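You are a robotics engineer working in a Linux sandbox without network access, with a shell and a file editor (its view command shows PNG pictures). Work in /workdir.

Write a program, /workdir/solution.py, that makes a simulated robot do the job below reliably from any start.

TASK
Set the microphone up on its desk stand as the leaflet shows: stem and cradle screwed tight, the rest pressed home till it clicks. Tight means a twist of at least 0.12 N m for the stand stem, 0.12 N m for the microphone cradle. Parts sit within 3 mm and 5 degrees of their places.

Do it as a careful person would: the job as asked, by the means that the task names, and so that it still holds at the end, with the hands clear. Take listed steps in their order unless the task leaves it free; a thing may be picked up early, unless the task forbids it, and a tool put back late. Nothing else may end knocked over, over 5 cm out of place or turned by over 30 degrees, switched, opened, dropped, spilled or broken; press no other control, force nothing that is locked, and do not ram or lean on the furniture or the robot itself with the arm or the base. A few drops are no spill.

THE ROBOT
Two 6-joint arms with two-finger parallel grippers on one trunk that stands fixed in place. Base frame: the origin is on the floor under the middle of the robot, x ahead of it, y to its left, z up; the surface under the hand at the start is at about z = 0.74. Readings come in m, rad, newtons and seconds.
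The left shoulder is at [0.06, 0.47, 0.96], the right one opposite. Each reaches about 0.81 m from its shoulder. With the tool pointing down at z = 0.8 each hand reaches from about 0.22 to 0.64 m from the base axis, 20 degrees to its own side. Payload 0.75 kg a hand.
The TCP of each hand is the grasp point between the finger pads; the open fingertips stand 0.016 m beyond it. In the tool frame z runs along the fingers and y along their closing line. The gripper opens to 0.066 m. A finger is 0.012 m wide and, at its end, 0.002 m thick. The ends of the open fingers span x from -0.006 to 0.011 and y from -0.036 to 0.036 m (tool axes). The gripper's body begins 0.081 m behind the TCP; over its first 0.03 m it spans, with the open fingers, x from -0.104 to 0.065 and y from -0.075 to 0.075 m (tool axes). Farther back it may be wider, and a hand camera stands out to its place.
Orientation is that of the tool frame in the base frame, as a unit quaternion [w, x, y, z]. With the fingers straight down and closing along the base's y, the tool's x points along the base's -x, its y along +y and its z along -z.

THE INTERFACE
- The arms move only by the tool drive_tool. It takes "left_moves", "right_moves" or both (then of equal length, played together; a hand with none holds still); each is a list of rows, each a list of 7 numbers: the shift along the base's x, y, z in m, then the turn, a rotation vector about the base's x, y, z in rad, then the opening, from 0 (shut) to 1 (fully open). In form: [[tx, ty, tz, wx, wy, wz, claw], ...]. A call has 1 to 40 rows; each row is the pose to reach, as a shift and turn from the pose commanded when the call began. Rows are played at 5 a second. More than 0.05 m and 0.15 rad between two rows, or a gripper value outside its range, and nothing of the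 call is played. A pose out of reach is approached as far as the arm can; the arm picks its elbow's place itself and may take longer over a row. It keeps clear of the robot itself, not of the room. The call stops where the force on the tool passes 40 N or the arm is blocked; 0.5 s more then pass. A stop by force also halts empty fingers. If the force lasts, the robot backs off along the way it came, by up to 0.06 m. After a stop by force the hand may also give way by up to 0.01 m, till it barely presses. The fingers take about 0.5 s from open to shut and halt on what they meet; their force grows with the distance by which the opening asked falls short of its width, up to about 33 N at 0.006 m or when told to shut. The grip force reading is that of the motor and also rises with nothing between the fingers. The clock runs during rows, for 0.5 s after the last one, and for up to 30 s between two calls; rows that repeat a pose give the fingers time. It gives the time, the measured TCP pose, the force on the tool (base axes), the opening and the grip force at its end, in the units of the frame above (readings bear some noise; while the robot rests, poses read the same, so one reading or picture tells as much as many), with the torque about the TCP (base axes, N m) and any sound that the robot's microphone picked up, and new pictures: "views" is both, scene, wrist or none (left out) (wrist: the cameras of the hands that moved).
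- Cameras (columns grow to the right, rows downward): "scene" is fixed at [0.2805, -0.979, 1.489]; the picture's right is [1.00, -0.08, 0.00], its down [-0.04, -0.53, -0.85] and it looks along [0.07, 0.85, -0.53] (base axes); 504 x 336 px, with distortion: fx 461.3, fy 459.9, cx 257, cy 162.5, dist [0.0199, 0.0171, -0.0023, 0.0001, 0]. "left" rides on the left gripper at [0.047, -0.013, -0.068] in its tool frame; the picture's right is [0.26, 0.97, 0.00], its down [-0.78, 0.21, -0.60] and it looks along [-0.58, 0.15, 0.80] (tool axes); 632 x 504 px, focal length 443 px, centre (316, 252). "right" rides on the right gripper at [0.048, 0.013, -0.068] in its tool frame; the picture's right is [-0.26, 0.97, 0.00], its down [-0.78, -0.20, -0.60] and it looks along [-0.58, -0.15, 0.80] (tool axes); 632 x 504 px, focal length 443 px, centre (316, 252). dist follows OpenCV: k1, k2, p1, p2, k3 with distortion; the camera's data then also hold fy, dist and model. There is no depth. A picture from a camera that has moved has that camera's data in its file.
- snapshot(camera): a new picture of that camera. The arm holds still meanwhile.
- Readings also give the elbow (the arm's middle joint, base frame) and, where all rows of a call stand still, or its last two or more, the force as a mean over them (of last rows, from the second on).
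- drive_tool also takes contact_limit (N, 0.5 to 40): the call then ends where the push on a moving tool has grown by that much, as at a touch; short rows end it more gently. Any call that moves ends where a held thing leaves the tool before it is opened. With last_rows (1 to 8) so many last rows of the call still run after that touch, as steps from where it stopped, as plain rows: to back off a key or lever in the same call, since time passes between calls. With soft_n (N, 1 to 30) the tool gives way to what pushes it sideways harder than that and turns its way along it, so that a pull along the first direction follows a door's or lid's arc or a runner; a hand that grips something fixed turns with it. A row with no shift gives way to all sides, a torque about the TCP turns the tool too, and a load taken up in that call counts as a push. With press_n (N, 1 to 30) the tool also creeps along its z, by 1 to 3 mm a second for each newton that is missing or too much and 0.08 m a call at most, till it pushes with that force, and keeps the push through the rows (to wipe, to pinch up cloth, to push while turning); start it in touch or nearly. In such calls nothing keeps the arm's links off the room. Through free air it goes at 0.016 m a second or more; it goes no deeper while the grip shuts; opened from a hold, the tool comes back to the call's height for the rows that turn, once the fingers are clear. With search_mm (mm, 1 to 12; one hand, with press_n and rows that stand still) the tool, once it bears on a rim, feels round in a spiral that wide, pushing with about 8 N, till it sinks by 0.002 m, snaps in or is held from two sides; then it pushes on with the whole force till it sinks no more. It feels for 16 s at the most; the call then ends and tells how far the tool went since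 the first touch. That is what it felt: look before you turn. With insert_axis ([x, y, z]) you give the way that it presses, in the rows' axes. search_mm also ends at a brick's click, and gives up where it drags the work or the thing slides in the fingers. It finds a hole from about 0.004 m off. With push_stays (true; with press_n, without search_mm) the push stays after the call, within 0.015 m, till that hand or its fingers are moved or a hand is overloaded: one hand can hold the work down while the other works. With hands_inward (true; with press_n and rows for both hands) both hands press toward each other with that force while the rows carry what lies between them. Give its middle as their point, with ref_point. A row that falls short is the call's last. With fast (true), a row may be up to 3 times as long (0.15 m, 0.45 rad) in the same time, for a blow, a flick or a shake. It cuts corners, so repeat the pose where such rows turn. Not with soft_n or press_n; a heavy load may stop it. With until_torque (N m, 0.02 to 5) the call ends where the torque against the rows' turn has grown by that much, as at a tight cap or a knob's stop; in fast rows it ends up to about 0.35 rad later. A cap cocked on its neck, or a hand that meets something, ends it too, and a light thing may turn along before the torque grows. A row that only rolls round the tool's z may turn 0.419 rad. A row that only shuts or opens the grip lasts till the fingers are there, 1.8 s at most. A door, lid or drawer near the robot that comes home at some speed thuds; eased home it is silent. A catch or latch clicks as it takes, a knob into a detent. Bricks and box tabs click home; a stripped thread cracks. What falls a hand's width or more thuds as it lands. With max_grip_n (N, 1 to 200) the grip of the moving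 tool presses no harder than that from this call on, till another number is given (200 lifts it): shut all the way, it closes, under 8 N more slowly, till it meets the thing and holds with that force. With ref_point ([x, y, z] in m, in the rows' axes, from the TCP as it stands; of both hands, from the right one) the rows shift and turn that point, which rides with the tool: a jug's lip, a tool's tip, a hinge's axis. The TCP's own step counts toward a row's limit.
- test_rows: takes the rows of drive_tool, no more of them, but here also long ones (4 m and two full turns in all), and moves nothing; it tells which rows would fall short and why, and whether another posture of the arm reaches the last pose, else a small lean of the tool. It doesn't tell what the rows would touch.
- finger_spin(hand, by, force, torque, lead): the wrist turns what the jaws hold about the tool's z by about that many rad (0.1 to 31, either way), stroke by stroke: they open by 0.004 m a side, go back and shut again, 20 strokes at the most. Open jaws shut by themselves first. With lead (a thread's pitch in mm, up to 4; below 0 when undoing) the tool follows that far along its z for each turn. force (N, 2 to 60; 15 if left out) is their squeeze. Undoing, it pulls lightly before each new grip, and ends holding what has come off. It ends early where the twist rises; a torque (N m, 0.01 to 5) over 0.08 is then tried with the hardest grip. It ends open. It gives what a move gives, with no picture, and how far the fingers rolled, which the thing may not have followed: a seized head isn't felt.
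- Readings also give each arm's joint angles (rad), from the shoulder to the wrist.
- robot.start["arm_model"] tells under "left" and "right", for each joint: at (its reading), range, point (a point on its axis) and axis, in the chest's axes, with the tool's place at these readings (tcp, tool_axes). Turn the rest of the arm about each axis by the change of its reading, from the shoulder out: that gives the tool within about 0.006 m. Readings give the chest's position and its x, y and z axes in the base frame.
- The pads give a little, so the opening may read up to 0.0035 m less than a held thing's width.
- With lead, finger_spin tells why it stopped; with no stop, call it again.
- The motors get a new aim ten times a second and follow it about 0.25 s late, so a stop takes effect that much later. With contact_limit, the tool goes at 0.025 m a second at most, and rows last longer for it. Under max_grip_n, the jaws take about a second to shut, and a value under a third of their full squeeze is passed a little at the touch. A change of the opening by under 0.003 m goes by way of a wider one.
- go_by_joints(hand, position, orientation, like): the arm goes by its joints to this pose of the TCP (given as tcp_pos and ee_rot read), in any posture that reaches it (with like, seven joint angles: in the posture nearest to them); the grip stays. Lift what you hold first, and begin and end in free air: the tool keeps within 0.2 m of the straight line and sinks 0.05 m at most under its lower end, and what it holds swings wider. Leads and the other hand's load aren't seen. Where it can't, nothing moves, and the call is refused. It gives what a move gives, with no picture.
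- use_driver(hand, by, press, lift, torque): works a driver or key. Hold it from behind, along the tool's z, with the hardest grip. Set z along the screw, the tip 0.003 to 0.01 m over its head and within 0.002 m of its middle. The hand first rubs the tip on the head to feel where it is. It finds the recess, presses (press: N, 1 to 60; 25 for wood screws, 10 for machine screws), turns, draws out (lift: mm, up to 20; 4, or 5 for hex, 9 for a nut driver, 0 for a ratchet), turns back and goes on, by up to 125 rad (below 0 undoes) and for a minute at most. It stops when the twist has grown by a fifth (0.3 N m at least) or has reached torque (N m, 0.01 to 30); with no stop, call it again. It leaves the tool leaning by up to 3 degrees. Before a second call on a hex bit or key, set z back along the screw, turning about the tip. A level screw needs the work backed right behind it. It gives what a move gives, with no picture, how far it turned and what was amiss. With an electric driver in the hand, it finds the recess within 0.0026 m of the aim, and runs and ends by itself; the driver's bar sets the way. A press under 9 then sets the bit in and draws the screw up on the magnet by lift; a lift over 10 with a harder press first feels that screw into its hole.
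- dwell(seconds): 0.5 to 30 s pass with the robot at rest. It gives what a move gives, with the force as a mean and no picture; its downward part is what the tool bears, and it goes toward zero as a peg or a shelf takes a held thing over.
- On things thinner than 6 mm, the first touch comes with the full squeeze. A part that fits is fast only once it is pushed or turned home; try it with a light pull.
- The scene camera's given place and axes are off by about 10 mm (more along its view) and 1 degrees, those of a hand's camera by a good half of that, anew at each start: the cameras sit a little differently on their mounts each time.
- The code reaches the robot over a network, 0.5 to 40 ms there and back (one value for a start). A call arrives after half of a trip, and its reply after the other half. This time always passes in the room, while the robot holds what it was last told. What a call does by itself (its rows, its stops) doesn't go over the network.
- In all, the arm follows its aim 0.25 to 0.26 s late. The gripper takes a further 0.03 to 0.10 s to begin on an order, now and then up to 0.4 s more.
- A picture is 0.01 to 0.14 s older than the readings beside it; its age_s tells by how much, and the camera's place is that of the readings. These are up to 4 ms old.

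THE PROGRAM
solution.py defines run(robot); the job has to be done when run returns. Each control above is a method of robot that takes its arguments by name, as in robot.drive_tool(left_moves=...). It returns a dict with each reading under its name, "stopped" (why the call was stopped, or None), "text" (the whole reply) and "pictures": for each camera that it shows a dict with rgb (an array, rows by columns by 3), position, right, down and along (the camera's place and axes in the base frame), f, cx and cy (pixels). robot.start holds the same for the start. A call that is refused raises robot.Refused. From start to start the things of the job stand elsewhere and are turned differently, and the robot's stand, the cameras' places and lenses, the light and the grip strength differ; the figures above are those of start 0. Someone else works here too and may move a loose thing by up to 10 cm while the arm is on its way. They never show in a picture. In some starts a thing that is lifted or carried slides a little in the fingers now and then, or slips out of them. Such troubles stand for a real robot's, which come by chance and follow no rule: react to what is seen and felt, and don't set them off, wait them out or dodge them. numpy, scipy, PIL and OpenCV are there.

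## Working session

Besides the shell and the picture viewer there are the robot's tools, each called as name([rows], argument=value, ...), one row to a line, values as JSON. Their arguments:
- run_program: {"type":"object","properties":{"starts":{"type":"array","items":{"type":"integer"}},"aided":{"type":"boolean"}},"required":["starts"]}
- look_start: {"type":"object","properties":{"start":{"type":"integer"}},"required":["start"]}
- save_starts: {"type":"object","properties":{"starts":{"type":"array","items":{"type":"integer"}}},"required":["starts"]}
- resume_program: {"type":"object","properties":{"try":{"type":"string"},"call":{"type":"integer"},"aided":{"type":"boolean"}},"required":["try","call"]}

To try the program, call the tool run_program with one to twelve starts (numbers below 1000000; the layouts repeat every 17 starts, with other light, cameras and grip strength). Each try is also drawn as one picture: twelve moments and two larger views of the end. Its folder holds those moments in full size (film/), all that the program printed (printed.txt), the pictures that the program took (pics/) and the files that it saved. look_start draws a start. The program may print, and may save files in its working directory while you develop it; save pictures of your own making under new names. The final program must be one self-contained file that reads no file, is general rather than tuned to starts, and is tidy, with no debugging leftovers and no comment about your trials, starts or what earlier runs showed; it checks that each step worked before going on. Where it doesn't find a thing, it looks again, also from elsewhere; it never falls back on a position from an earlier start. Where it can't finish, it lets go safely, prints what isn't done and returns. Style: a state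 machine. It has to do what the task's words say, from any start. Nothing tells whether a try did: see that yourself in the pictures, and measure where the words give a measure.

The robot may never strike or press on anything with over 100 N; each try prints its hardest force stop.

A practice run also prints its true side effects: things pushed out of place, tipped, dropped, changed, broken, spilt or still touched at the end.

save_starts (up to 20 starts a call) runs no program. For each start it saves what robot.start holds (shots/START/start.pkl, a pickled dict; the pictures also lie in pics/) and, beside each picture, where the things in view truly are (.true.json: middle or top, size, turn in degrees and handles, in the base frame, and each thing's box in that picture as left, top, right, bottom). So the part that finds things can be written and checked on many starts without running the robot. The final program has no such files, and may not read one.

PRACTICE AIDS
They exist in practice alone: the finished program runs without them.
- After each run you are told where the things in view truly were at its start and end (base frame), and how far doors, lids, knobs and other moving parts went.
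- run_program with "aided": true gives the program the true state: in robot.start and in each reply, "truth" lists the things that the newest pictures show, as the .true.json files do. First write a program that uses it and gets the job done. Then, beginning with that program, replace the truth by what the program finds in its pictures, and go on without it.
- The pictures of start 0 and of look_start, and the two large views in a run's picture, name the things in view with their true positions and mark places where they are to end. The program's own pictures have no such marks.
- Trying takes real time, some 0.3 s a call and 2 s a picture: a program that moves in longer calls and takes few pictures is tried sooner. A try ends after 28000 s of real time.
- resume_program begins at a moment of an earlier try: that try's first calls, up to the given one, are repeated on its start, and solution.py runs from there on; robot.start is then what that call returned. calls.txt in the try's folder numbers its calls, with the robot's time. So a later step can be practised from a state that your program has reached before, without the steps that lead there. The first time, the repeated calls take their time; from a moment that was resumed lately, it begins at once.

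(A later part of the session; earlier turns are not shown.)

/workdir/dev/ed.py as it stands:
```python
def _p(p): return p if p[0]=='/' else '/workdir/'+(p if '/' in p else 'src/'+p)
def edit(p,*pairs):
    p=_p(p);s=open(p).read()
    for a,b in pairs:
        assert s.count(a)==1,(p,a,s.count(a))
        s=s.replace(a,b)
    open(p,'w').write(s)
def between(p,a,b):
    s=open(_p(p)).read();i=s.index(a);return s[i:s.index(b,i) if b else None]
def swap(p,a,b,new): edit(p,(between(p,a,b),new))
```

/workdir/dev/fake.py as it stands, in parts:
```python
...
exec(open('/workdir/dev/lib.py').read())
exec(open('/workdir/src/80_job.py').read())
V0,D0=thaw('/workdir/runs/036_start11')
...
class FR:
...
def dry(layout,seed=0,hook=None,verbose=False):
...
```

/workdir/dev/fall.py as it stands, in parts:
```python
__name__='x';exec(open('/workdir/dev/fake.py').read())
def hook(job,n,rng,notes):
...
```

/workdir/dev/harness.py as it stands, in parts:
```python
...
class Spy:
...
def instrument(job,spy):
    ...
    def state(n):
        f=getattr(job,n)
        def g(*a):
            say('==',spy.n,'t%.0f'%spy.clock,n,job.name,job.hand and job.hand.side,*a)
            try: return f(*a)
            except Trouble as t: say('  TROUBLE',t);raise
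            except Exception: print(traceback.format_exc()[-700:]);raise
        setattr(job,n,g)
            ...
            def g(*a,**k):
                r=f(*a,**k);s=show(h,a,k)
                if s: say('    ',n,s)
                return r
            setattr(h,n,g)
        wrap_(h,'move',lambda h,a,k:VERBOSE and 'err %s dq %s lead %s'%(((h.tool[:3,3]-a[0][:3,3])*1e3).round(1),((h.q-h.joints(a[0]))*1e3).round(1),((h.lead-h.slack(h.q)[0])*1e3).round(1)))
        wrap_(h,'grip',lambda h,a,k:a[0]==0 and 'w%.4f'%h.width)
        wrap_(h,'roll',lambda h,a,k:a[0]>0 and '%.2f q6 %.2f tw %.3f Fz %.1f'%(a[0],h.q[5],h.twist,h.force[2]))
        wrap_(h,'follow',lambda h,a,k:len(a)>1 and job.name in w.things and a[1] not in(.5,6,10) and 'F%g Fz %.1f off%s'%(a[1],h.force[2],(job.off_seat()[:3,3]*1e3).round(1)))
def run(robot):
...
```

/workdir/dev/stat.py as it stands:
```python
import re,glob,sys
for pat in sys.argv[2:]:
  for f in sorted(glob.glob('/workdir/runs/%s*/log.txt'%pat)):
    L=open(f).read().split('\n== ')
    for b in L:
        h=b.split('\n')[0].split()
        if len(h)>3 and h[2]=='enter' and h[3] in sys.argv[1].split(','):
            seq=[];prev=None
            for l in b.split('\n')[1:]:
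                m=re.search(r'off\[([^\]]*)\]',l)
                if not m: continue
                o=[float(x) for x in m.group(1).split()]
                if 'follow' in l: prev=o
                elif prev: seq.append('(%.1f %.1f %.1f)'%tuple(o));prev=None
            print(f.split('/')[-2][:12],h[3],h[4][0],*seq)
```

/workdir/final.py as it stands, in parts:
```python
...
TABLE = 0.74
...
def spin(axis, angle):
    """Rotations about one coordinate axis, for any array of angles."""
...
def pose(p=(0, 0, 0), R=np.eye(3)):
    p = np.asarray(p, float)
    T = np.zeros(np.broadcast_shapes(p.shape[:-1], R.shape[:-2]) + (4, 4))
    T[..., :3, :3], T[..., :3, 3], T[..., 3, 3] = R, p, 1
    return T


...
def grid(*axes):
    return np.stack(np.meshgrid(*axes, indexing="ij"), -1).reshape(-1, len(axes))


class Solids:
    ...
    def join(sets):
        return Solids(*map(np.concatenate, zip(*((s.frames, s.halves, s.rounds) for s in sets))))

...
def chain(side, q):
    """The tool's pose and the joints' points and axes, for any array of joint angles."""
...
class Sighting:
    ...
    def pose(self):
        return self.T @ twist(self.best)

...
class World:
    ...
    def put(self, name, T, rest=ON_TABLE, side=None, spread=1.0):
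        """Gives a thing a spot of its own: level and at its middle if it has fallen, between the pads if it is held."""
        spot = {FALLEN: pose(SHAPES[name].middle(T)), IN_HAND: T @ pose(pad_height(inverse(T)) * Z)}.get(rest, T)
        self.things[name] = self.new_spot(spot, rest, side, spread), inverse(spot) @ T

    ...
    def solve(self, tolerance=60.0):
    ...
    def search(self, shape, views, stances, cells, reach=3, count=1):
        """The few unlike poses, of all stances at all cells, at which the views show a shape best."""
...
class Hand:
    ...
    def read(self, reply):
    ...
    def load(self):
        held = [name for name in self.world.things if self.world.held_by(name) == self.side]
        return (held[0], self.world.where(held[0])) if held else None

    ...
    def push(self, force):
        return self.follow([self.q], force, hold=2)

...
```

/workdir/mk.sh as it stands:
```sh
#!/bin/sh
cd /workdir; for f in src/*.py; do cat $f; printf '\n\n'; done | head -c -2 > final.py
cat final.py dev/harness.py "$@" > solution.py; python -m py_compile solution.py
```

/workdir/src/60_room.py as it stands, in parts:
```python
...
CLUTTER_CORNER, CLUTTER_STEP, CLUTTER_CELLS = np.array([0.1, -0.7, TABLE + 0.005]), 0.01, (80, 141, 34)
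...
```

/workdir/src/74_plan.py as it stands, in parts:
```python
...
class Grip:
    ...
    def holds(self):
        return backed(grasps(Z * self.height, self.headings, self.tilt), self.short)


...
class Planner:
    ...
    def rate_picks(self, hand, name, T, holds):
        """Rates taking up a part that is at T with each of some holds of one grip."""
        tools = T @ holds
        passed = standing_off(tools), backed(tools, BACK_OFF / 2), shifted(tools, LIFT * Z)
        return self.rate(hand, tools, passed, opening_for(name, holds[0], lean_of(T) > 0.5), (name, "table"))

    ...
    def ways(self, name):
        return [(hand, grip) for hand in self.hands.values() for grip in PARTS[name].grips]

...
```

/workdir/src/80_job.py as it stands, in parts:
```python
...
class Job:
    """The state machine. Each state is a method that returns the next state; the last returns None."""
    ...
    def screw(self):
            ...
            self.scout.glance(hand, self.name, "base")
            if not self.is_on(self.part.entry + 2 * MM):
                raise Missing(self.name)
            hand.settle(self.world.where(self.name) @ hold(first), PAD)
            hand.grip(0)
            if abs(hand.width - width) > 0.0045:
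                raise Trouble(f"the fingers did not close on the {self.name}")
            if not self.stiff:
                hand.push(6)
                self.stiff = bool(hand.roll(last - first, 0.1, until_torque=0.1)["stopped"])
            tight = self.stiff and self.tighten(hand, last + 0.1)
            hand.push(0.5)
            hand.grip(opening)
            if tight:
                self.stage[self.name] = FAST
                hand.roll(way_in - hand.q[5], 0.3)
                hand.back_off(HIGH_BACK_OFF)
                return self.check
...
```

```bash
cd /workdir; cat > dev/tw2.py <<'EOF'
import re,glob,sys,pickle
sys.path.insert(0,'/workdir')
from final import *
np.set_printoptions(precision=1,suppress=True,linewidth=200)
for run in sys.argv[1].split(','):
    S=pickle.load(open(f'/workdir/runs/{run}/state.pkl','rb'));st=None;span=None
    for l in open(f'/workdir/runs/{run}/log.txt'):
        m=re.match(r'== \d+ t\d+ (\w+) (\w+)',l)
        if m:
            st=m[1];span=None
            if st=='screw': print('\n',run,m[2],end=' ')
        if st!='screw': continue
        m=re.search(r'roll (\S+) q6 (\S+) tw (\S+) Fz (\S+)',l)
        if m and float(m[1])>1: span=float(m[1]);F=float(m[4])
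        m=re.search(r'v(\d+) c.*base q\S+ d\[([^\]]*)\]\[([^\]]*)\]',l)
        if m and span:
            v=S['views'][int(m[1])];T=chain(v['side'],v['q'])[0]
            d=T[:3,:3].T@spin(2,-np.pi/2)@np.array(m[2].split(),float)
            e=np.linalg.solve((spin(2,span)-np.eye(3))[:2,:2],d[:2])
            print(e,end='')
EOF
python dev/tw2.py 046_start54,046_start57,046_start56,044_start37,044_start39,043_start23,045_start49,046_start53
```

```text
 046_start54 stem [ 1.1 -0.3][1.7 0.5][1.9 0.2][ 0.5 -0.2][1.6 0.1][ 1.7 -0. ][2.4 0.3][0.4 0.1][1.5 0.5]
 046_start54 cradle [ 0.3 -0.1][-0.1 -0.1][ 0.3 -0.3][-0.1  0.1][0.  0.3][ 0.2 -0.4][ 0.1 -0.1][ 0.1 -0.4]
 046_start57 stem [-0.2 -0.3][-0.1 -1.1][ 0.1 -0.4][ 0.  -0.1][-0.  -0.4][ 0.1 -0.4][ 0.  -0.2][ 0.1 -0.1]
 046_start57 cradle [ 0.2 -0. ][-0.6 -1.5][-1.8 -1.3][-1.4 -0.4][-1.  -0.7][-0.  -0.3][-0.7 -0.8][-1.1 -1.2]
 046_start56 stem [ 0.1 -0.5][-0.1 -0.1][ 0.2 -0.2]
 046_start56 cradle [0.1 0. ][ 0.2 -0. ][ 0.2 -0.4][-0.1 -0.2][ 0.3 -0.5][-0. -0.][ 0.2 -0.1][-0.  -0.3][ 0.3 -1.1]
 044_start37 stem [-0.1 -0.2][ 0.  -0.1][0.1 0.1][ 0.  -0.2][-0.1  0.2][0.  0.1][-0. -0.][ 0.  -0.4]
 044_start37 cradle [0.5 0.9][0.3 0. ][0.5 0.5][1.1 1.1][0.4 0.3][ 1.  -0.9][1.2 0.9][0.4 0.2][1.  1.1][1.1 1.4]
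 044_start39 stem [ 0.1 -0.2][-0.  -0.3][-0.  -0.4][0.  0.1][-0.1 -0.3][ 0.1 -0.4][-0.1 -0.2][ 0.  -0.4]
 044_start39 cradle [ 0.2 -0.1][ 0.2 -1.2][ 0.1 -0. ][ 0.3 -1.1][ 0.1 -0.7][ 0.2 -0.6][ 0.  -0.3][ 0.1 -1.5]
 044_start39 cradle 
 043_start23 stem 
 043_start23 stem 
 043_start23 stem 
 043_start23 stem 
 043_start23 cradle [ 0.1 -0.2][-1.4 -0.7][-0.2 -0.4][-1.  -0.7][-0.  -1.1][-0.7 -0.3][-0.1 -0.4][ 0.1 -0.1]
 045_start49 stem [-0.  0.][-0.1 -0.2][ 0. -0.][ 0.1 -0.3][-0. -0.][ 0.1 -0.1][ 0.  -0.3][ 0.  -0.1]
 045_start49 cradle [0.1 0.1][ 0.  -0.1][0.2 0. ][ 0.  -1.3][ 0.1 -0. ][ 0.  -0.2][-0.4 -0.2][ 0.2 -1.2]
 046_start53 stem [ 0.1 -0.2][-0.   0.1][ 0.1 -0.2][ 0.2 -0.4][ 0.1 -0.2][ 0.4 -1.1]
 046_start53 cradle [-0.  -0.4][0.1 0.2][ 0.1 -0.1][0.  0.1][0.3 0. ][-0.1  0. ][-0.4 -0.7][ 0.3 -0.1]
```

```bash
cd /workdir; sed -i 's/                hand.push(6)\n                self.stiff/X/' src/80_job.py; python - <<'EOF'
exec(open('/workdir/dev/ed.py').read())
edit('80_job.py',('''                hand.push(6)
                self.stiff = bool''','''                hand.push(8)
                self.stiff = bool'''))
EOF
sed -i 's/not in(.5,6,10)/not in(.5,6,8,10)/' dev/harness.py
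python dev/stat.py stem,cradle,body,grille,shield 046 | cut -c1-170; grep -h "TROUBLE" runs/046*/log.txt | cut -c1-150; for f in runs/046*/printed.txt; do tail -1 $f; done; for f in runs/046*/calls.txt; do tail -1 $f; done
```

```text
046_start50 stem l (-0.4 -0.3 5.8)
046_start50 cradle r (-0.2 0.1 5.7)
046_start50 body r (0.6 0.0 17.2)
046_start50 grille l (-1.1 -0.4 21.6)
046_start50 shield r (-1.9 -0.1 7.0)
046_start51 stem l (0.5 -0.0 5.5)
046_start51 cradle r (-0.2 -0.0 5.9)
046_start51 body l (-0.0 -0.7 18.0)
046_start51 grille l (-0.4 -0.4 21.2)
046_start51 shield r (0.6 -0.4 4.9)
046_start52 stem l (-0.3 0.6 5.2)
046_start52 cradle l (0.0 0.9 5.4)
046_start52 body l (-0.7 -0.3 16.4)
046_start52 grille l (-0.5 0.7 21.8)
046_start52 shield r (0.1 0.2 5.8)
046_start53 stem l (-0.6 0.4 5.7)
046_start53 cradle l (-0.5 0.5 6.0)
046_start53 body l (0.2 -0.5 15.0)
046_start53 grille l (1.2 0.6 17.7)
046_start53 shield r (0.4 0.0 4.2)
046_start54 stem r (0.1 0.3 5.7)
046_start54 cradle r (-0.1 0.6 5.6)
046_start54 body r (1.0 0.1 17.6)
046_start54 grille l (-0.4 -0.9 19.3)
046_start54 shield r (-0.2 0.7 6.7)
046_start55 stem r (-0.6 0.1 5.7)
046_start55 cradle r (-0.9 -0.1 5.5)
046_start55 body r (0.6 -0.2 13.7)
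046_start55 grille r (-0.6 -0.5 21.4)
046_start55 shield r (-1.2 -0.7 6.6)
046_start56 stem r (0.1 -0.4 5.7)
046_start56 cradle r (0.1 -0.0 6.0)
046_start56 body r (-0.0 -0.8 14.3)
046_start56 grille r (-0.6 -0.2 18.6)
046_start56 shield r (0.0 -0.4 6.1)
046_start57 stem l (-0.4 0.3 5.4)
046_start57 cradle r (0.4 0.5 6.0)
046_start57 body r (1.5 0.1 17.7)
046_start57 grille r (0.8 -1.2 19.2)
046_start57 shield r (1.3 1.1 14.7) (0.0 -0.4 4.2)
  TROUBLE the left hand was stopped: stopped in row 11 (left hand): the held thing left the tool; the commanded pose is now the measured one
507 calls, cpu 113, 582 MB ['done', 'done', 'done', 'done', 'done']
414 calls, cpu 91, 505 MB ['done', 'done', 'done', 'done', 'done']
435 calls, cpu 92, 499 MB ['done', 'done', 'done', 'done', 'done']
414 calls, cpu 93, 500 MB ['done', 'done', 'done', 'done', 'done']
409 calls, cpu 91, 497 MB ['done', 'done', 'done', 'done', 'done']
414 calls, cpu 92, 500 MB ['done', 'done', 'done', 'done', 'done']
393 calls, cpu 85, 495 MB ['done', 'done', 'done', 'done', 'done']
422 calls, cpu 87, 493 MB ['done', 'done', 'done', 'done', 'done']
507 904.4 s drive_tool
414 751.2 s drive_tool
435 754.0 s drive_tool
414 763.4 s drive_tool
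409 747.1 s drive_tool
414 731.0 s drive_tool
393 766.6 s drive_tool
422 773.5 s drive_tool
```

```bash
cd /workdir; cat runs/04[2-6]*/log.txt | grep "^  !" | sed 's/^  ! [0-9]* //; s/row [0-9]*/row N/' | cut -c1-130 | sort | uniq -c | sort -rn; ./mk.sh; export OMP_NUM_THREADS=1 OPENBLAS_NUM_THREADS=1; cat dev/fake.py | head -80; (time python dev/fake.py 'range(17)' '[0]') 2>&1 | tail -25 | cut -c1-200
```

```text
    116 None snap
     62 stopped in row N (right hand): the torque grew by the amount asked; the commanded pose is now the measured one None
     30 stopped in row N (left hand): the torque grew by the amount asked; the commanded pose is now the measured one None
      2 stopped in row N (right hand): the held thing left the tool; the commanded pose is now the measured one None
      2 stopped in row N (right hand): the force on the tool passed its limit at 40 N (the readings are from after the stop); the commande
      2 stopped in row N (left hand): the held thing left the tool; the commanded pose is now the measured one None
      1 stopped in row N (right hand): the force on the tool changed by as much as was asked; the commanded pose now lies on the row's lin
      1 None pop
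# kinematic dry run of the state machine: fake.py layouts [seed] ; seed>0 moves things
exec(open('/workdir/dev/lib.py').read())
exec(open('/workdir/src/80_job.py').read())
V0,D0=thaw('/workdir/runs/036_start11')
import traceback
class FR:
    class Refused(Exception): pass
    start=pickle.load(open('/workdir/shots/0/start.pkl','rb'))
def dry(layout,seed=0,hook=None,verbose=False):
    job=Job(FR());w=job.world;room=job.room;P=shot_truth(layout);rng=np.random.default_rng(seed*100+layout);notes=[];stat=dict(rows=0,minfree=1,where='')
    for n in('base','holder','stem','cradle','body','grille'): w.put(n,P[n])
    w.fix('shield','holder',pose())
    if seed:
        for n in rng.choice(['base','holder','stem','cradle','body','grille'],2,replace=False):
            for _ in range(100):
                a=rng.uniform(0,7);T=shifted(w.where(n),rng.uniform(.04,.1)*np.array([np.cos(a),np.sin(a),0]))
                if w.solids(w.group(n)).distance(T[None,:3,3]+.01*Z)[0]>(.09 if n=='base' else .05) and .26<T[0,3]<(.52 if n=='base' else .64): w.renew(n,T);notes.append('moved %s %s'%(n,T[:2,3].round(2)));break
    c=CLUTTER_CORNER+CLUTTER_STEP*grid(*map(np.arange,CLUTTER_CELLS));taken=((c[:,0]>.72)&(c[:,2]<TABLE+.18)).reshape(CLUTTER_CELLS)
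    room.clutter=(ndimage.distance_transform_edt(~taken)-ndimage.distance_transform_edt(taken))*CLUTTER_STEP
    turned_={'a':0}
    def patch(h):
        def follow(Q,push=0,hold=0,**k):
            Q=np.array(Q);assert np.isfinite(Q).all()
            if not within_range(Q).all(): notes.append('RANGE %s %s %s'%(stat['state'],job.name,Q[~within_range(Q)][0].round(2)))
            t=[job.name,'base','table']+([job.part.partner,'holder'] if job.name else [])
            free=room.clearance(h.side,Q[within_range(Q)],h.width,h.load,t,room.other_arm(h.side) if stat['state']!='hand_over' else Solids())
            if len(free) and free.min()<stat['minfree']: stat['minfree']=free.min();stat['where']='%s %s %s'%(stat['state'],job.name,[f.name for f in traceback.extract_stack()[-4:-1]])
            h.q=Q[-1];stat['rows']+=len(Q)+hold+2.5
            if h.load and stat['state']=='press' and job.off_seat()[2,3]<.001:
                h.clicked=True;h.q=h.joints(job.aim(0))
            return dict(stopped=None)
        def grip(x):
            h.claw=min(1,x/FULL_OPENING);stat['rows']+=5
            n='base' if stat['state']=='draw_base_near' else job.name;h.width=x or (h.width if h.load else width_in(n,inverse(w.where(n))@h.tool)-.001)
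            return dict(stopped=None)
        def roll(a,step,hold=0,**k):
            h.q=h.q+np.eye(6)[5]*a;stat['rows']+=abs(a)/step+hold+2.5;h.twist=.3
            if k:
                turned_['a']+=a
                if turned_['a']>24:
                    turned_['a']=0;h.q=h.q-np.eye(6)[5]*a/2;w.put(job.name,job.seat(),ON_STAND);return dict(stopped='torque')
            return dict(stopped=None)
        h.follow,h.grip,h.roll,h.view=follow,grip,roll,lambda:w.views[0]
    for h in job.hands.values(): patch(h)
    job.scout.fit=w.refit=lambda *a:None;w.observe=lambda *a:None;w.shows=lambda *a:1;job.scout.survey=lambda:None
    for n in 'survey find draw_base_near pick hand_over carry enter start_thread screw press check recover finish put_down give_up'.split():
        if hasattr(job,n):
            def g(n=n,f=getattr(job,n)):
                stat['state']=n
                if verbose: print(n,job.name,job.hand and job.hand.side,file=sys.stderr)
                if n in('draw_base_near','hand_over','put_down','give_up'): notes.append(n+' '+str(job.name))
                if n=='recover': notes.append('TROUBLE %s: %s'%(job.name,OUT.getvalue().strip().split('Trouble:')[-1]))
                if n=='screw': notes.append('stroke %s'%((s:=job.planner.stroke(job.name)) and '%s %.1f'%(s[0].side[0],s[2]-s[1])))
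                if hook: hook(job,n,rng,notes)
                try: return f()
                except Trouble: raise
                except Exception: traceback.print_exc();raise
            setattr(job,n,g)
    import io,contextlib;t=time.time();OUT=io.StringIO()
    with contextlib.redirect_stdout(OUT): job.run()
    print(layout,seed,'OK' if set(job.stage.values())=={CHECKED} else 'FAIL','%.0fs cpu %.0fs'%(stat['rows']/5,time.time()-t),'free %.0f at %s'%(stat['minfree']*1e3,stat['where']),'; '.join(dict.fromkeys(notes)),flush=True)
    return job
if __name__=='__main__':
    for seed in eval(sys.argv[2]) if len(sys.argv)>2 else [0]:
        for L in eval(sys.argv[1]): dry(L,seed,verbose=len(sys.argv)>3)
0 0 OK 542s cpu 11s free 6 at press body ['g', 'press', 'lower'] stroke l 2.9; hand_over shield
1 0 OK 520s cpu 10s free 6 at press body ['g', 'press', 'lower'] stroke l 2.9; hand_over shield
2 0 OK 504s cpu 9s free 6 at press body ['g', 'press', 'lower'] stroke l 2.9; hand_over shield
3 0 OK 537s cpu 9s free 6 at press body ['g', 'press', 'lower'] draw_base_near stem; stroke r 2.9; stroke r 2.4; hand_over shield
4 0 OK 498s cpu 9s free 6 at press body ['g', 'press', 'lower'] stroke r 2.9
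5 0 OK 504s cpu 7s free 6 at press body ['g', 'press', 'lower'] stroke r 2.9; stroke r 2.6
6 0 OK 547s cpu 10s free 6 at press body ['g', 'press', 'lower'] draw_base_near stem; stroke r 2.9; hand_over shield
7 0 OK 548s cpu 11s free 6 at press body ['g', 'press', 'lower'] draw_base_near stem; stroke r 2.9; hand_over shield
8 0 OK 525s cpu 9s free 6 at press body ['g', 'press', 'lower'] stroke l 2.9; hand_over shield
9 0 OK 535s cpu 8s free 3 at start_thread cradle ['run', 'g', 'start_thread'] stroke r 2.9; stroke r 1.4
10 0 OK 508s cpu 10s free 6 at press body ['g', 'press', 'lower'] stroke r 2.9
11 0 OK 499s cpu 9s free 6 at press body ['g', 'press', 'lower'] stroke r 2.9
12 0 OK 544s cpu 9s free 6 at press body ['g', 'press', 'lower'] stroke l 2.9; hand_over shield
13 0 OK 548s cpu 10s free 6 at press body ['g', 'press', 'lower'] stroke l 2.9; hand_over shield
14 0 OK 519s cpu 9s free 6 at press body ['g', 'press', 'lower'] stroke l 2.9; hand_over shield
15 0 OK 543s cpu 9s free 6 at press body ['g', 'press', 'lower'] draw_base_near stem; stroke r 2.9; hand_over shield
16 0 OK 550s cpu 10s free 3 at screw stem ['use', 'park', 'travel'] draw_base_near stem; stroke r 2.6; hand_over shield

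real	2m41.260s
user	2m38.612s
sys	0m1.837s
```

```bash
cd /workdir; grep -B12 -A3 "pop" runs/04[2-6]*/log.txt | cut -c1-170 | head -30; python - <<'EOF'
exec(open('/workdir/dev/ed.py').read())
s=open('/workdir/dev/fake.py').read()
s=s.replace("taken=((c[:,0]>.72)&(c[:,2]<TABLE+.18)).reshape(CLUTTER_CELLS)","b=P['base'][:3,3];d=c-b;taken=(((c[:,0]>b[0]+.23)|((d[:,1]>.37)&(abs(d[:,0]-.04)<.08))|((d[:,1]<-.24)&(d[:,2]<(-.22-d[:,1])*1.5)))&(c[:,2]<TABLE+.18)|(np.hypot(d[:,0]-.01,d[:,1]-.29)<.028)&(d[:,2]<.11)).reshape(CLUTTER_CELLS)")
s=s.replace("and .26<T[0,3]<(.52 if n=='base' else .64)","and room_free(T[:3,3]-P['base'][:3,3],.07 if n=='base' else .03) and .26<T[0,3]<(.52 if n=='base' else .64)")
s=s.replace("def dry(","def room_free(d,r): return d[0]<.22-r and d[1]<.37-r and d[1]>-.24+r and np.hypot(d[0]-.01,d[1]-.29)>.04+r\ndef dry(")
open('/workdir/dev/fake.py','w').write(s)
EOF
export OMP_NUM_THREADS=1 OPENBLAS_NUM_THREADS=1; (python dev/fake.py 'range(17)' '[0,2]' > /tmp/f0.txt 2>&1 &  python dev/fake.py 'range(17)' '[1,3]' > /tmp/f1.txt 2>&1; wait); cat /tmp/f0.txt /tmp/f1.txt | sed 's/stroke [lr] 2\.[0-9];\? \?//g; s/free 6 at press body[^]]*]//' | cut -c1-260
```

```text
runs/045_start47/log.txt-     follow F2.2 Fz 11.9 off[ 0.3  0.2 -1.2]
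runs/045_start47/log.txt-     follow F4.2 Fz 15.2 off[ 0.4  0.5 -1.3]
runs/045_start47/log.txt-     follow F6.2 Fz 18.3 off[ 0.6  0.7 -1.4]
runs/045_start47/log.txt-     follow F8.2 Fz 21.9 off[ 1.2  0.9 -1.4]
runs/045_start47/log.txt-     follow F10.2 Fz 22.8 off[ 1.4  1.4 -1.4]
runs/045_start47/log.txt-     follow F12.2 Fz 25.8 off[ 1.8  1.5 -1.9]
runs/045_start47/log.txt-     follow F14.2 Fz 28.0 off[ 2.1  1.7 -1.8]
runs/045_start47/log.txt-     follow F16.2 Fz 32.4 off[ 2.4  2.3 -2. ]
runs/045_start47/log.txt-  v114 c580 r shield q0.45/58 d[ 2.4 -2.5 -1.6][-2.2  1.1  0.3] base q0.27/209 d[-0.1  0.1 -0.1][0.  0.  0.5] off[ 6.  -1.5 -3. ] l2.9
runs/045_start47/log.txt-  TROUBLE the shield has missed its place
runs/045_start47/log.txt-== 580 t997 recover shield right
runs/045_start47/log.txt-     grip w0.0152
runs/045_start47/log.txt:  ! 584 None pop
runs/045_start47/log.txt-== 584 t1003 carry shield right
runs/045_start47/log.txt-  v115 c587 r base q0.40/199 d[-0.4 -0.2  0.6][0.1 0.2 0.3] shield q0.43/59 d[-0.4  0.6 -0.1][ 0.5 -0.1 -1.1] off[ 46.  -52.6  21.1] l19.0
runs/045_start47/log.txt-  v116 c589 r shield q0.40/57 d[ 0.4 -0.1  0.2][-0.1  0.   0.7] base q0.27/160 d[-2.2 -0.3  0. ][-0.2  0.2  0. ] off[ 1.2 -1.7 30.9] l0.5
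0 0 OK 551s cpu 12s  hand_over shield
1 0 OK 517s cpu 9s  hand_over shield
2 0 OK 499s cpu 8s  hand_over shield
3 0 OK 532s cpu 9s  draw_base_near stem; hand_over shield
4 0 OK 498s cpu 9s  
5 0 OK 504s cpu 8s  
6 0 OK 544s cpu 10s  draw_base_near stem; hand_over shield
7 0 OK 543s cpu 10s  draw_base_near stem; hand_over shield
8 0 OK 526s cpu 9s  hand_over shield
9 0 OK 536s cpu 8s free 3 at start_thread cradle ['run', 'g', 'start_thread'] stroke r 1.4
10 0 OK 496s cpu 9s free 6 at start_thread stem ['run', 'g', 'start_thread'] 
11 0 OK 497s cpu 8s  
12 0 OK 548s cpu 11s  hand_over shield
13 0 OK 548s cpu 10s  hand_over shield
14 0 OK 522s cpu 9s  hand_over shield
15 0 OK 550s cpu 9s  draw_base_near stem; hand_over shield
16 0 OK 547s cpu 9s free 3 at screw stem ['use', 'park', 'travel'] draw_base_near stem; hand_over shield
0 2 OK 526s cpu 9s free 4 at start_thread stem ['run', 'g', 'start_thread'] moved cradle [ 0.36 -0.14]; moved base [ 0.48 -0.04]; draw_base_near stem; 
1 2 OK 515s cpu 8s  moved grille [0.56 0.23]; moved holder [0.6  0.13]; hand_over shield
2 2 OK 562s cpu 10s  moved stem [0.56 0.22]; moved base [0.5  0.01]; draw_base_near stem; hand_over shield
3 2 OK 510s cpu 7s  moved holder [ 0.62 -0.07]; moved body [ 0.35 -0.19]; draw_base_near stem; 
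4 2 OK 495s cpu 8s  moved cradle [ 0.29 -0.18]; moved grille [ 0.35 -0.01]; 
5 2 OK 501s cpu 7s  moved stem [ 0.45 -0.  ]; moved grille [ 0.38 -0.23]; 
6 2 OK 544s cpu 9s  moved stem [0.58 0.25]; moved grille [ 0.37 -0.18]; draw_base_near stem; hand_over shield
7 2 OK 549s cpu 11s free 5 at pick cradle ['g', 'pick', 'move'] moved holder [0.46 0.16]; moved base [ 0.49 -0.01]; draw_base_near stem; hand_over shield
8 2 FAIL 633s cpu 52s  moved body [0.43 0.2 ]; moved grille [0.63 0.03]; TROUBLE grille:  no hand can take up the grille
9 2 OK 505s cpu 8s  moved cradle [ 0.34 -0.2 ]; moved holder [0.57 0.06]; hand_over shield
10 2 OK 496s cpu 8s free 3 at start_thread stem ['run', 'g', 'start_thread'] moved holder [0.35 0.12]; moved body [ 0.31 -0.16]; 
11 2 OK 516s cpu 8s free 6 at draw_base_near stem ['draw_base_near', 'settle', 'move'] moved stem [ 0.34 -0.12]; moved base [ 0.49 -0.04]; draw_base_near stem; 
12 2 OK 546s cpu 10s  moved base [ 0.4  -0.03]; moved cradle [0.59 0.03]; hand_over shield
13 2 OK 543s cpu 9s  moved cradle [ 0.31 -0.09]; moved base [0.36 0.06]; hand_over shield
14 2 OK 548s cpu 10s free 4 at draw_base_near stem ['draw_base_near', 'settle', 'move'] moved grille [0.63 0.1 ]; moved base [0.52 0.04]; draw_base_near stem; hand_over shield
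15 2 OK 544s cpu 9s  moved grille [0.31 0.06]; moved body [ 0.28 -0.17]; draw_base_near stem; hand_over shield
16 2 OK 544s cpu 9s free 3 at screw stem ['use', 'park', 'travel'] moved grille [0.55 0.2 ]; moved body [ 0.59 -0.14]; draw_base_near stem; hand_over shield
0 1 OK 552s cpu 12s  moved grille [0.52 0.1 ]; moved cradle [ 0.4  -0.17]; hand_over shield
1 1 OK 518s cpu 10s  moved holder [0.62 0.12]; moved grille [0.49 0.16]; hand_over shield
2 1 OK 555s cpu 10s free 4 at pick stem ['reach_for', 'settle', 'move'] moved stem [0.6  0.09]; moved base [0.5  0.03]; draw_base_near stem; hand_over shield
3 1 OK 517s cpu 8s  moved holder [0.62 0.11]; moved stem [ 0.51 -0.28]; draw_base_near stem; hand_over shield
4 1 OK 494s cpu 9s  moved grille [0.4  0.03]; moved cradle [ 0.34 -0.19]; 
5 1 OK 530s cpu 8s free 4 at start_thread cradle ['run', 'g', 'start_thread'] moved holder [ 0.56 -0.1 ]; moved cradle [ 0.51 -0.28]; stroke r 1.5
6 1 OK 544s cpu 9s  moved grille [ 0.37 -0.13]; moved stem [0.58 0.23]; draw_base_near stem; hand_over shield
7 1 OK 551s cpu 11s  moved base [ 0.48 -0.01]; moved cradle [0.5  0.17]; draw_base_near stem; hand_over shield
8 1 OK 525s cpu 9s  moved grille [0.62 0.01]; hand_over shield
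9 1 OK 534s cpu 8s free 1 at start_thread stem ['let_go', 'back_off', 'move'] moved cradle [ 0.37 -0.21]; moved stem [ 0.34 -0.02]; stroke r 1.4
10 1 OK 488s cpu 7s  moved stem [ 0.6  -0.01]; moved grille [0.3  0.02]; 
11 1 OK 530s cpu 9s free 3 at start_thread stem ['let_go', 'back_off', 'move'] moved stem [ 0.26 -0.23]; moved base [ 0.35 -0.04]; hand_over shield
12 1 OK 523s cpu 9s  moved base [ 0.44 -0.04]; moved grille [0.36 0.19]; hand_over shield
13 1 OK 519s cpu 8s free 6 at press shield ['let_go', 'back_off', 'move'] moved holder [0.54 0.23]; moved base [0.34 0.02]; hand_over shield
14 1 OK 540s cpu 9s  moved base [0.45 0.06]; moved body [ 0.63 -0.06]; hand_over shield
15 1 OK 548s cpu 9s  moved body [ 0.28 -0.22]; moved cradle [ 0.6 -0.2]; draw_base_near stem; hand_over shield
16 1 OK 534s cpu 8s  moved holder [0.57 0.12]; moved grille [0.59 0.22]; draw_base_near stem; hand_over shield
0 3 OK 529s cpu 8s free 3 at start_thread stem ['run', 'g', 'start_thread'] moved base [ 0.49 -0.05]; moved body [ 0.26 -0.08]; draw_base_near stem; 
1 3 OK 518s cpu 8s  moved stem [0.34 0.23]; moved holder [0.61 0.12]; hand_over shield
2 3 OK 516s cpu 10s free 2 at start_thread stem ['let_go', 'back_off', 'move'] moved body [ 0.4  -0.01]; moved grille [ 0.46 -0.11]; hand_over shield
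3 3 OK 525s cpu 8s  moved stem [ 0.37 -0.26]; moved holder [0.64 0.08]; draw_base_near stem; hand_over shield
4 3 OK 495s cpu 8s  moved cradle [ 0.32 -0.04]; moved grille [0.41 0.02]; 
5 3 OK 496s cpu 7s  moved holder [ 0.56 -0.1 ]; moved body [0.32 0.03]; 
6 3 OK 563s cpu 10s free 3 at start_thread stem ['let_go', 'back_off', 'move'] moved base [0.47 0.  ]; moved body [ 0.58 -0.13]; draw_base_near stem; hand_over shield
7 3 OK 541s cpu 10s  moved cradle [0.52 0.16]; moved body [0.28 0.  ]; draw_base_near stem; hand_over shield
8 3 OK 527s cpu 9s  moved cradle [0.33 0.06]; moved body [0.49 0.13]; hand_over shield
9 3 OK 508s cpu 8s  moved holder [0.59 0.04]; moved stem [0.36 0.11]; hand_over shield
10 3 OK 511s cpu 8s free 4 at start_thread stem ['run', 'g', 'start_thread'] moved cradle [ 0.56 -0.26]; moved base [ 0.48 -0.06]; draw_base_near stem; 
11 3 OK 534s cpu 8s  moved base [ 0.48 -0.04]; moved holder [0.46 0.12]; draw_base_near stem; hand_over shield
12 3 OK 553s cpu 9s  moved base [0.41 0.  ]; moved cradle [ 0.52 -0.09]; draw_base_near stem; hand_over shield
13 3 OK 555s cpu 11s  moved cradle [ 0.34 -0.17]; moved holder [0.56 0.22]; hand_over shield
14 3 FAIL 641s cpu 49s free 6 at start_thread stem ['let_go', 'back_off', 'move'] moved stem [0.61 0.17]; moved grille [ 0.63 -0.  ]; TROUBLE grille:  no hand can take up the grille
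15 3 OK 560s cpu 9s  moved body [ 0.3 -0.1]; moved cradle [ 0.57 -0.11]; draw_base_near stem; hand_over shield
16 3 OK 505s cpu 8s  moved grille [0.56 0.22]; moved base [0.36 0.02]; 
```

```bash
cd /workdir; cat > dev/mv.py <<'EOF'
import re,glob
import numpy as np
for f in sorted(glob.glob('/workdir/runs/0[34]*_start*/log.txt')):
    first={};st=None;prev=None;last={}
    slip=False
    for l in open(f):
        m=re.match(r'== \d+ t\d+ (\w+) (\w+)',l)
        if m:
            if st=='find':
                for n,(q,p,a) in last.items():
                    if n in first and a==0 and np.linalg.norm(p[:2]-first[n][:2])>.03: print(f.split('/')[-2],n,first[n][:2],'->',p[:2],'slip' if slip else '')
                slip=False
            st=m[1];last={}
        if 'left the tool' in l or 'slipped' in l: slip=True
        m=re.match(r'  shows (\w+) \d+ (\S+) \[([^\]]*)\] (\S+)',l)
        if m:
            p=np.array(m[3].split(),float)
            if st=='survey': first[m[1]]=p
            if st=='find' and float(m[2])>last.get(m[1],(0,))[0]: last[m[1]]=(float(m[2]),p,float(m[4]))
EOF
python dev/mv.py; python - <<'EOF'
import json,glob
for l in range(17):
    d={}
    for g in glob.glob(f'/workdir/shots/{l}/pics/*.true.json'):
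        j=json.load(open(g))
        for t in (j if isinstance(j,list) else j['things']): d[t['name']]=t['centre']
    print(l,' '.join('%s(%.2f,%.2f)'%(n.split()[-1][:4],*d[n][:2]) for n in('stand base','stand stem','microphone cradle','microphone body','mesh grille','pop shield','new valve') if n in d))
EOF
```

```text
041_start9 grille [ 0.641 -0.147] -> [ 0.649 -0.094] 
042_start23 grille [ 0.322 -0.179] -> [ 0.233 -0.201] 
042_start24 cradle [0.521 0.117] -> [0.502 0.175] 
043_start23 stem [0.529 0.213] -> [ 0.435 -0.022] 
043_start23 stem [0.529 0.213] -> [ 0.433 -0.024] 
043_start23 stem [0.529 0.213] -> [ 0.431 -0.026] 
043_start28 stem [ 0.339 -0.198] -> [ 0.364 -0.169] slip
043_start28 cradle [ 0.592 -0.214] -> [ 0.532 -0.255] 
043_start30 stem [ 0.439 -0.129] -> [0.44  0.026] 
045_start42 stem [ 0.44 -0.11] -> [0.437 0.029] 
045_start47 stem [ 0.438 -0.127] -> [ 0.433 -0.095] slip
046_start50 cradle [ 0.427 -0.164] -> [ 0.52 -0.16] 
0 base(0.44,0.02) stem(0.48,0.24) crad(0.31,-0.15) body(0.34,-0.06) gril(0.54,0.06) shie(0.41,0.16) valv(0.45,0.32)
1 base(0.44,0.02) stem(0.41,0.16) crad(0.29,0.03) body(0.29,-0.11) gril(0.53,0.17) shie(0.58,0.09) valv(0.45,0.32)
2 base(0.49,0.07) stem(0.60,0.16) crad(0.31,0.06) body(0.38,0.07) gril(0.36,-0.08) shie(0.44,0.20) valv(0.50,0.37)
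3 base(0.49,-0.08) stem(0.46,-0.27) crad(0.39,-0.01) body(0.39,-0.18) gril(0.55,0.10) shie(0.60,0.02) valv(0.50,0.22)
4 base(0.44,-0.13) stem(0.41,-0.26) crad(0.31,-0.13) body(0.54,-0.26) gril(0.40,-0.02) shie(0.50,0.04) valv(0.45,0.17)
5 base(0.44,-0.13) stem(0.50,-0.01) crad(0.57,-0.23) body(0.33,-0.01) gril(0.30,-0.23) shie(0.58,-0.04) valv(0.45,0.17)
6 base(0.44,-0.03) stem(0.54,0.21) crad(0.59,-0.05) body(0.62,-0.14) gril(0.33,-0.18) shie(0.47,0.14)
7 base(0.44,-0.03) stem(0.50,-0.20) crad(0.52,0.11) body(0.34,0.08) gril(0.32,-0.10) shie(0.41,0.11) valv(0.45,0.27)
8 base(0.44,0.02) stem(0.44,-0.10) crad(0.34,0.02) body(0.42,0.13) gril(0.54,0.02) shie(0.57,0.10) valv(0.45,0.32)
9 base(0.49,-0.13) stem(0.37,0.03) crad(0.34,-0.16) body(0.59,-0.23) gril(0.64,-0.14) shie(0.52,-0.01) valv(0.50,0.17)
10 base(0.44,-0.08) stem(0.58,0.06) crad(0.56,-0.18) body(0.38,-0.18) gril(0.30,-0.07) shie(0.42,0.10) valv(0.45,0.22)
11 base(0.44,-0.08) stem(0.34,-0.20) crad(0.59,-0.21) body(0.44,-0.20) gril(0.57,0.03) shie(0.45,0.08) valv(0.45,0.22)
12 base(0.44,0.02) stem(0.32,0.06) crad(0.56,-0.06) body(0.48,0.14) gril(0.29,0.14) shie(0.45,0.21) valv(0.45,0.32)
13 base(0.44,0.02) stem(0.44,-0.12) crad(0.37,-0.11) body(0.60,-0.13) gril(0.34,0.18) shie(0.50,0.16) valv(0.45,0.32)
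14 base(0.49,0.07) stem(0.57,0.23) crad(0.36,-0.01) body(0.56,-0.11) gril(0.59,0.08) shie(0.43,0.20) valv(0.50,0.37)
15 base(0.49,-0.03) stem(0.41,0.19) crad(0.62,-0.14) body(0.35,-0.17) gril(0.35,0.08) shie(0.51,0.17) valv(0.50,0.27)
16 base(0.44,-0.03) stem(0.38,0.16) crad(0.43,-0.16) body(0.59,-0.07) gril(0.50,0.18) shie(0.48,0.08) valv(0.45,0.27)
```

```bash
cd /workdir; cat > dev/reach.py <<'EOF'
exec(open('/workdir/dev/fake.py').read().split("def room_free")[0])
job=Job(FR());w=job.world;room=job.room
w.put('base',pose((0.44,0.6,TABLE),spin(2,-np.pi/2)))
c=CLUTTER_CORNER+CLUTTER_STEP*grid(*map(np.arange,CLUTTER_CELLS));taken=((c[:,0]>.85)&(c[:,2]<TABLE+.18)).reshape(CLUTTER_CELLS)
room.clutter=(ndimage.distance_transform_edt(~taken)-ndimage.distance_transform_edt(taken))*CLUTTER_STEP
for name in sys.argv[1].split(','):
    print(name)
    for x in [.2,.22,.24,.26,.6,.62,.64,.66,.68,.7]:
        row=[]
        for y in np.arange(-.3,.01,.05):
            T=pose((x,y,TABLE+.008*(name=='shield')));w.put(name,T);best=(-9,0)
            for hand,grip in job.planner.ways(name):
                if grip.tilt<0 or grip.tilt>1.5: continue
                best=max(best,(job.planner.rate_picks(hand,name,T,grip.holds()).max(),grip.tilt))
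            row.append('%5.2f/%.1f'%best if best[0]>0 else '    -    ')
        print('%.2f'%x,*row)
    del w.things[name]
EOF
export OMP_NUM_THREADS=1 OPENBLAS_NUM_THREADS=1; python dev/reach.py grille,cradle,stem
```

```text
grille
0.20  0.52/0.3  0.60/0.6  0.71/0.6  0.74/0.9  0.74/0.9  0.75/0.9  0.74/0.6
0.22  1.05/0.3  1.06/0.3  1.07/0.3  1.08/0.3  1.09/0.3  1.10/0.3  1.11/0.3
0.24  1.07/0.3  1.09/0.3  1.10/0.3  1.11/0.3  1.12/0.3  1.15/0.3  1.14/0.3
0.26  1.09/0.3  1.10/0.3  1.14/0.9  1.15/0.9  1.16/0.3  1.18/0.3  1.18/0.3
0.60  1.20/0.3  1.20/0.3  1.20/0.3  1.17/0.6  1.09/0.6  0.73/0.9  0.47/0.9
0.62  1.20/0.3  1.20/0.3  1.17/0.6  1.16/0.6  0.86/0.9  0.61/0.9  0.28/0.9
0.64  1.20/0.3  1.17/0.6  1.17/0.6  0.99/0.6  0.67/0.9  0.47/0.9     -    
0.66  1.17/0.6  1.18/0.6  1.06/0.6  0.78/0.9  0.55/0.9  0.26/0.9     -    
0.68  1.14/0.6  1.06/0.6  0.80/0.9  0.63/0.9  0.40/0.9     -         -    
0.70  0.99/0.6  0.79/0.9  0.67/0.9  0.47/0.9     -         -         -    
cradle
0.20  0.52/0.3  0.63/0.6  0.71/0.6  0.74/0.9  0.74/0.9  0.75/0.9  0.74/0.6
0.22  1.05/0.3  1.06/0.3  1.07/0.3  1.08/0.3  1.09/0.3  1.10/0.3  1.11/0.3
0.24  1.07/0.3  1.09/0.3  1.10/0.3  1.11/0.3  1.12/0.3  1.15/0.3  1.14/0.3
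0.26  1.17/0.0  1.20/0.0  1.20/0.0  1.20/0.0  1.20/0.0  1.20/0.0  1.20/0.0
0.60  1.20/0.3  1.20/0.3  1.20/0.3  1.18/0.6  1.12/0.6  0.74/0.9  0.48/0.9
0.62  1.20/0.3  1.20/0.3  1.17/0.6  1.19/0.6  0.89/0.6  0.62/0.9  0.29/0.9
0.64  1.20/0.3  1.17/0.6  1.18/0.6  1.03/0.6  0.68/0.9  0.48/0.9     -    
0.66  1.17/0.6  1.18/0.6  1.10/0.6  0.79/0.9  0.55/0.9  0.27/0.9     -    
0.68  1.18/0.6  1.10/0.6  0.81/0.9  0.64/0.9  0.41/0.9     -         -    
0.70  1.03/0.6  0.80/0.6  0.68/0.9  0.48/0.9     -         -         -    
stem
0.20  0.52/0.3  0.69/0.6  0.71/0.9  0.79/0.9  0.80/0.9  0.81/0.9  0.75/0.6
0.22  1.06/0.3  1.07/0.3  1.08/0.3  1.09/0.3  1.10/0.3  1.12/0.3  1.11/0.3
0.24  1.11/0.0  1.12/0.0  1.13/0.0  1.14/1.1  1.15/1.1  1.16/0.3  1.15/0.3
0.26  1.20/0.0  1.20/0.0  1.20/0.0  1.20/0.0  1.20/0.3  1.20/0.0  1.20/0.0
0.60  1.20/0.3  1.20/0.3  1.20/0.3  1.18/0.6  1.20/0.6  0.91/0.9  0.62/0.9
0.62  1.20/0.3  1.20/0.3  1.18/0.6  1.19/0.6  1.03/1.1  0.77/0.9  0.48/0.9
0.64  1.20/0.3  1.17/0.6  1.18/0.6  1.12/1.1  0.87/0.9  0.62/0.9  0.24/1.2
0.66  1.18/0.6  1.18/0.6  1.18/0.6  0.96/1.1  0.73/0.9  0.45/0.9     -    
0.68  1.19/0.6  1.18/0.6  0.97/1.1  0.74/0.9  0.57/0.9  0.20/1.2     -    
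0.70  1.12/0.6  0.97/0.9  0.78/0.9  0.64/0.9  0.33/0.9     -         -    
```

```bash
cd /workdir; ./mk.sh; cp -r src bak/src_m; wc -l solution.py final.py
```

```text
  2382 solution.py
  2303 final.py
  4685 total
```

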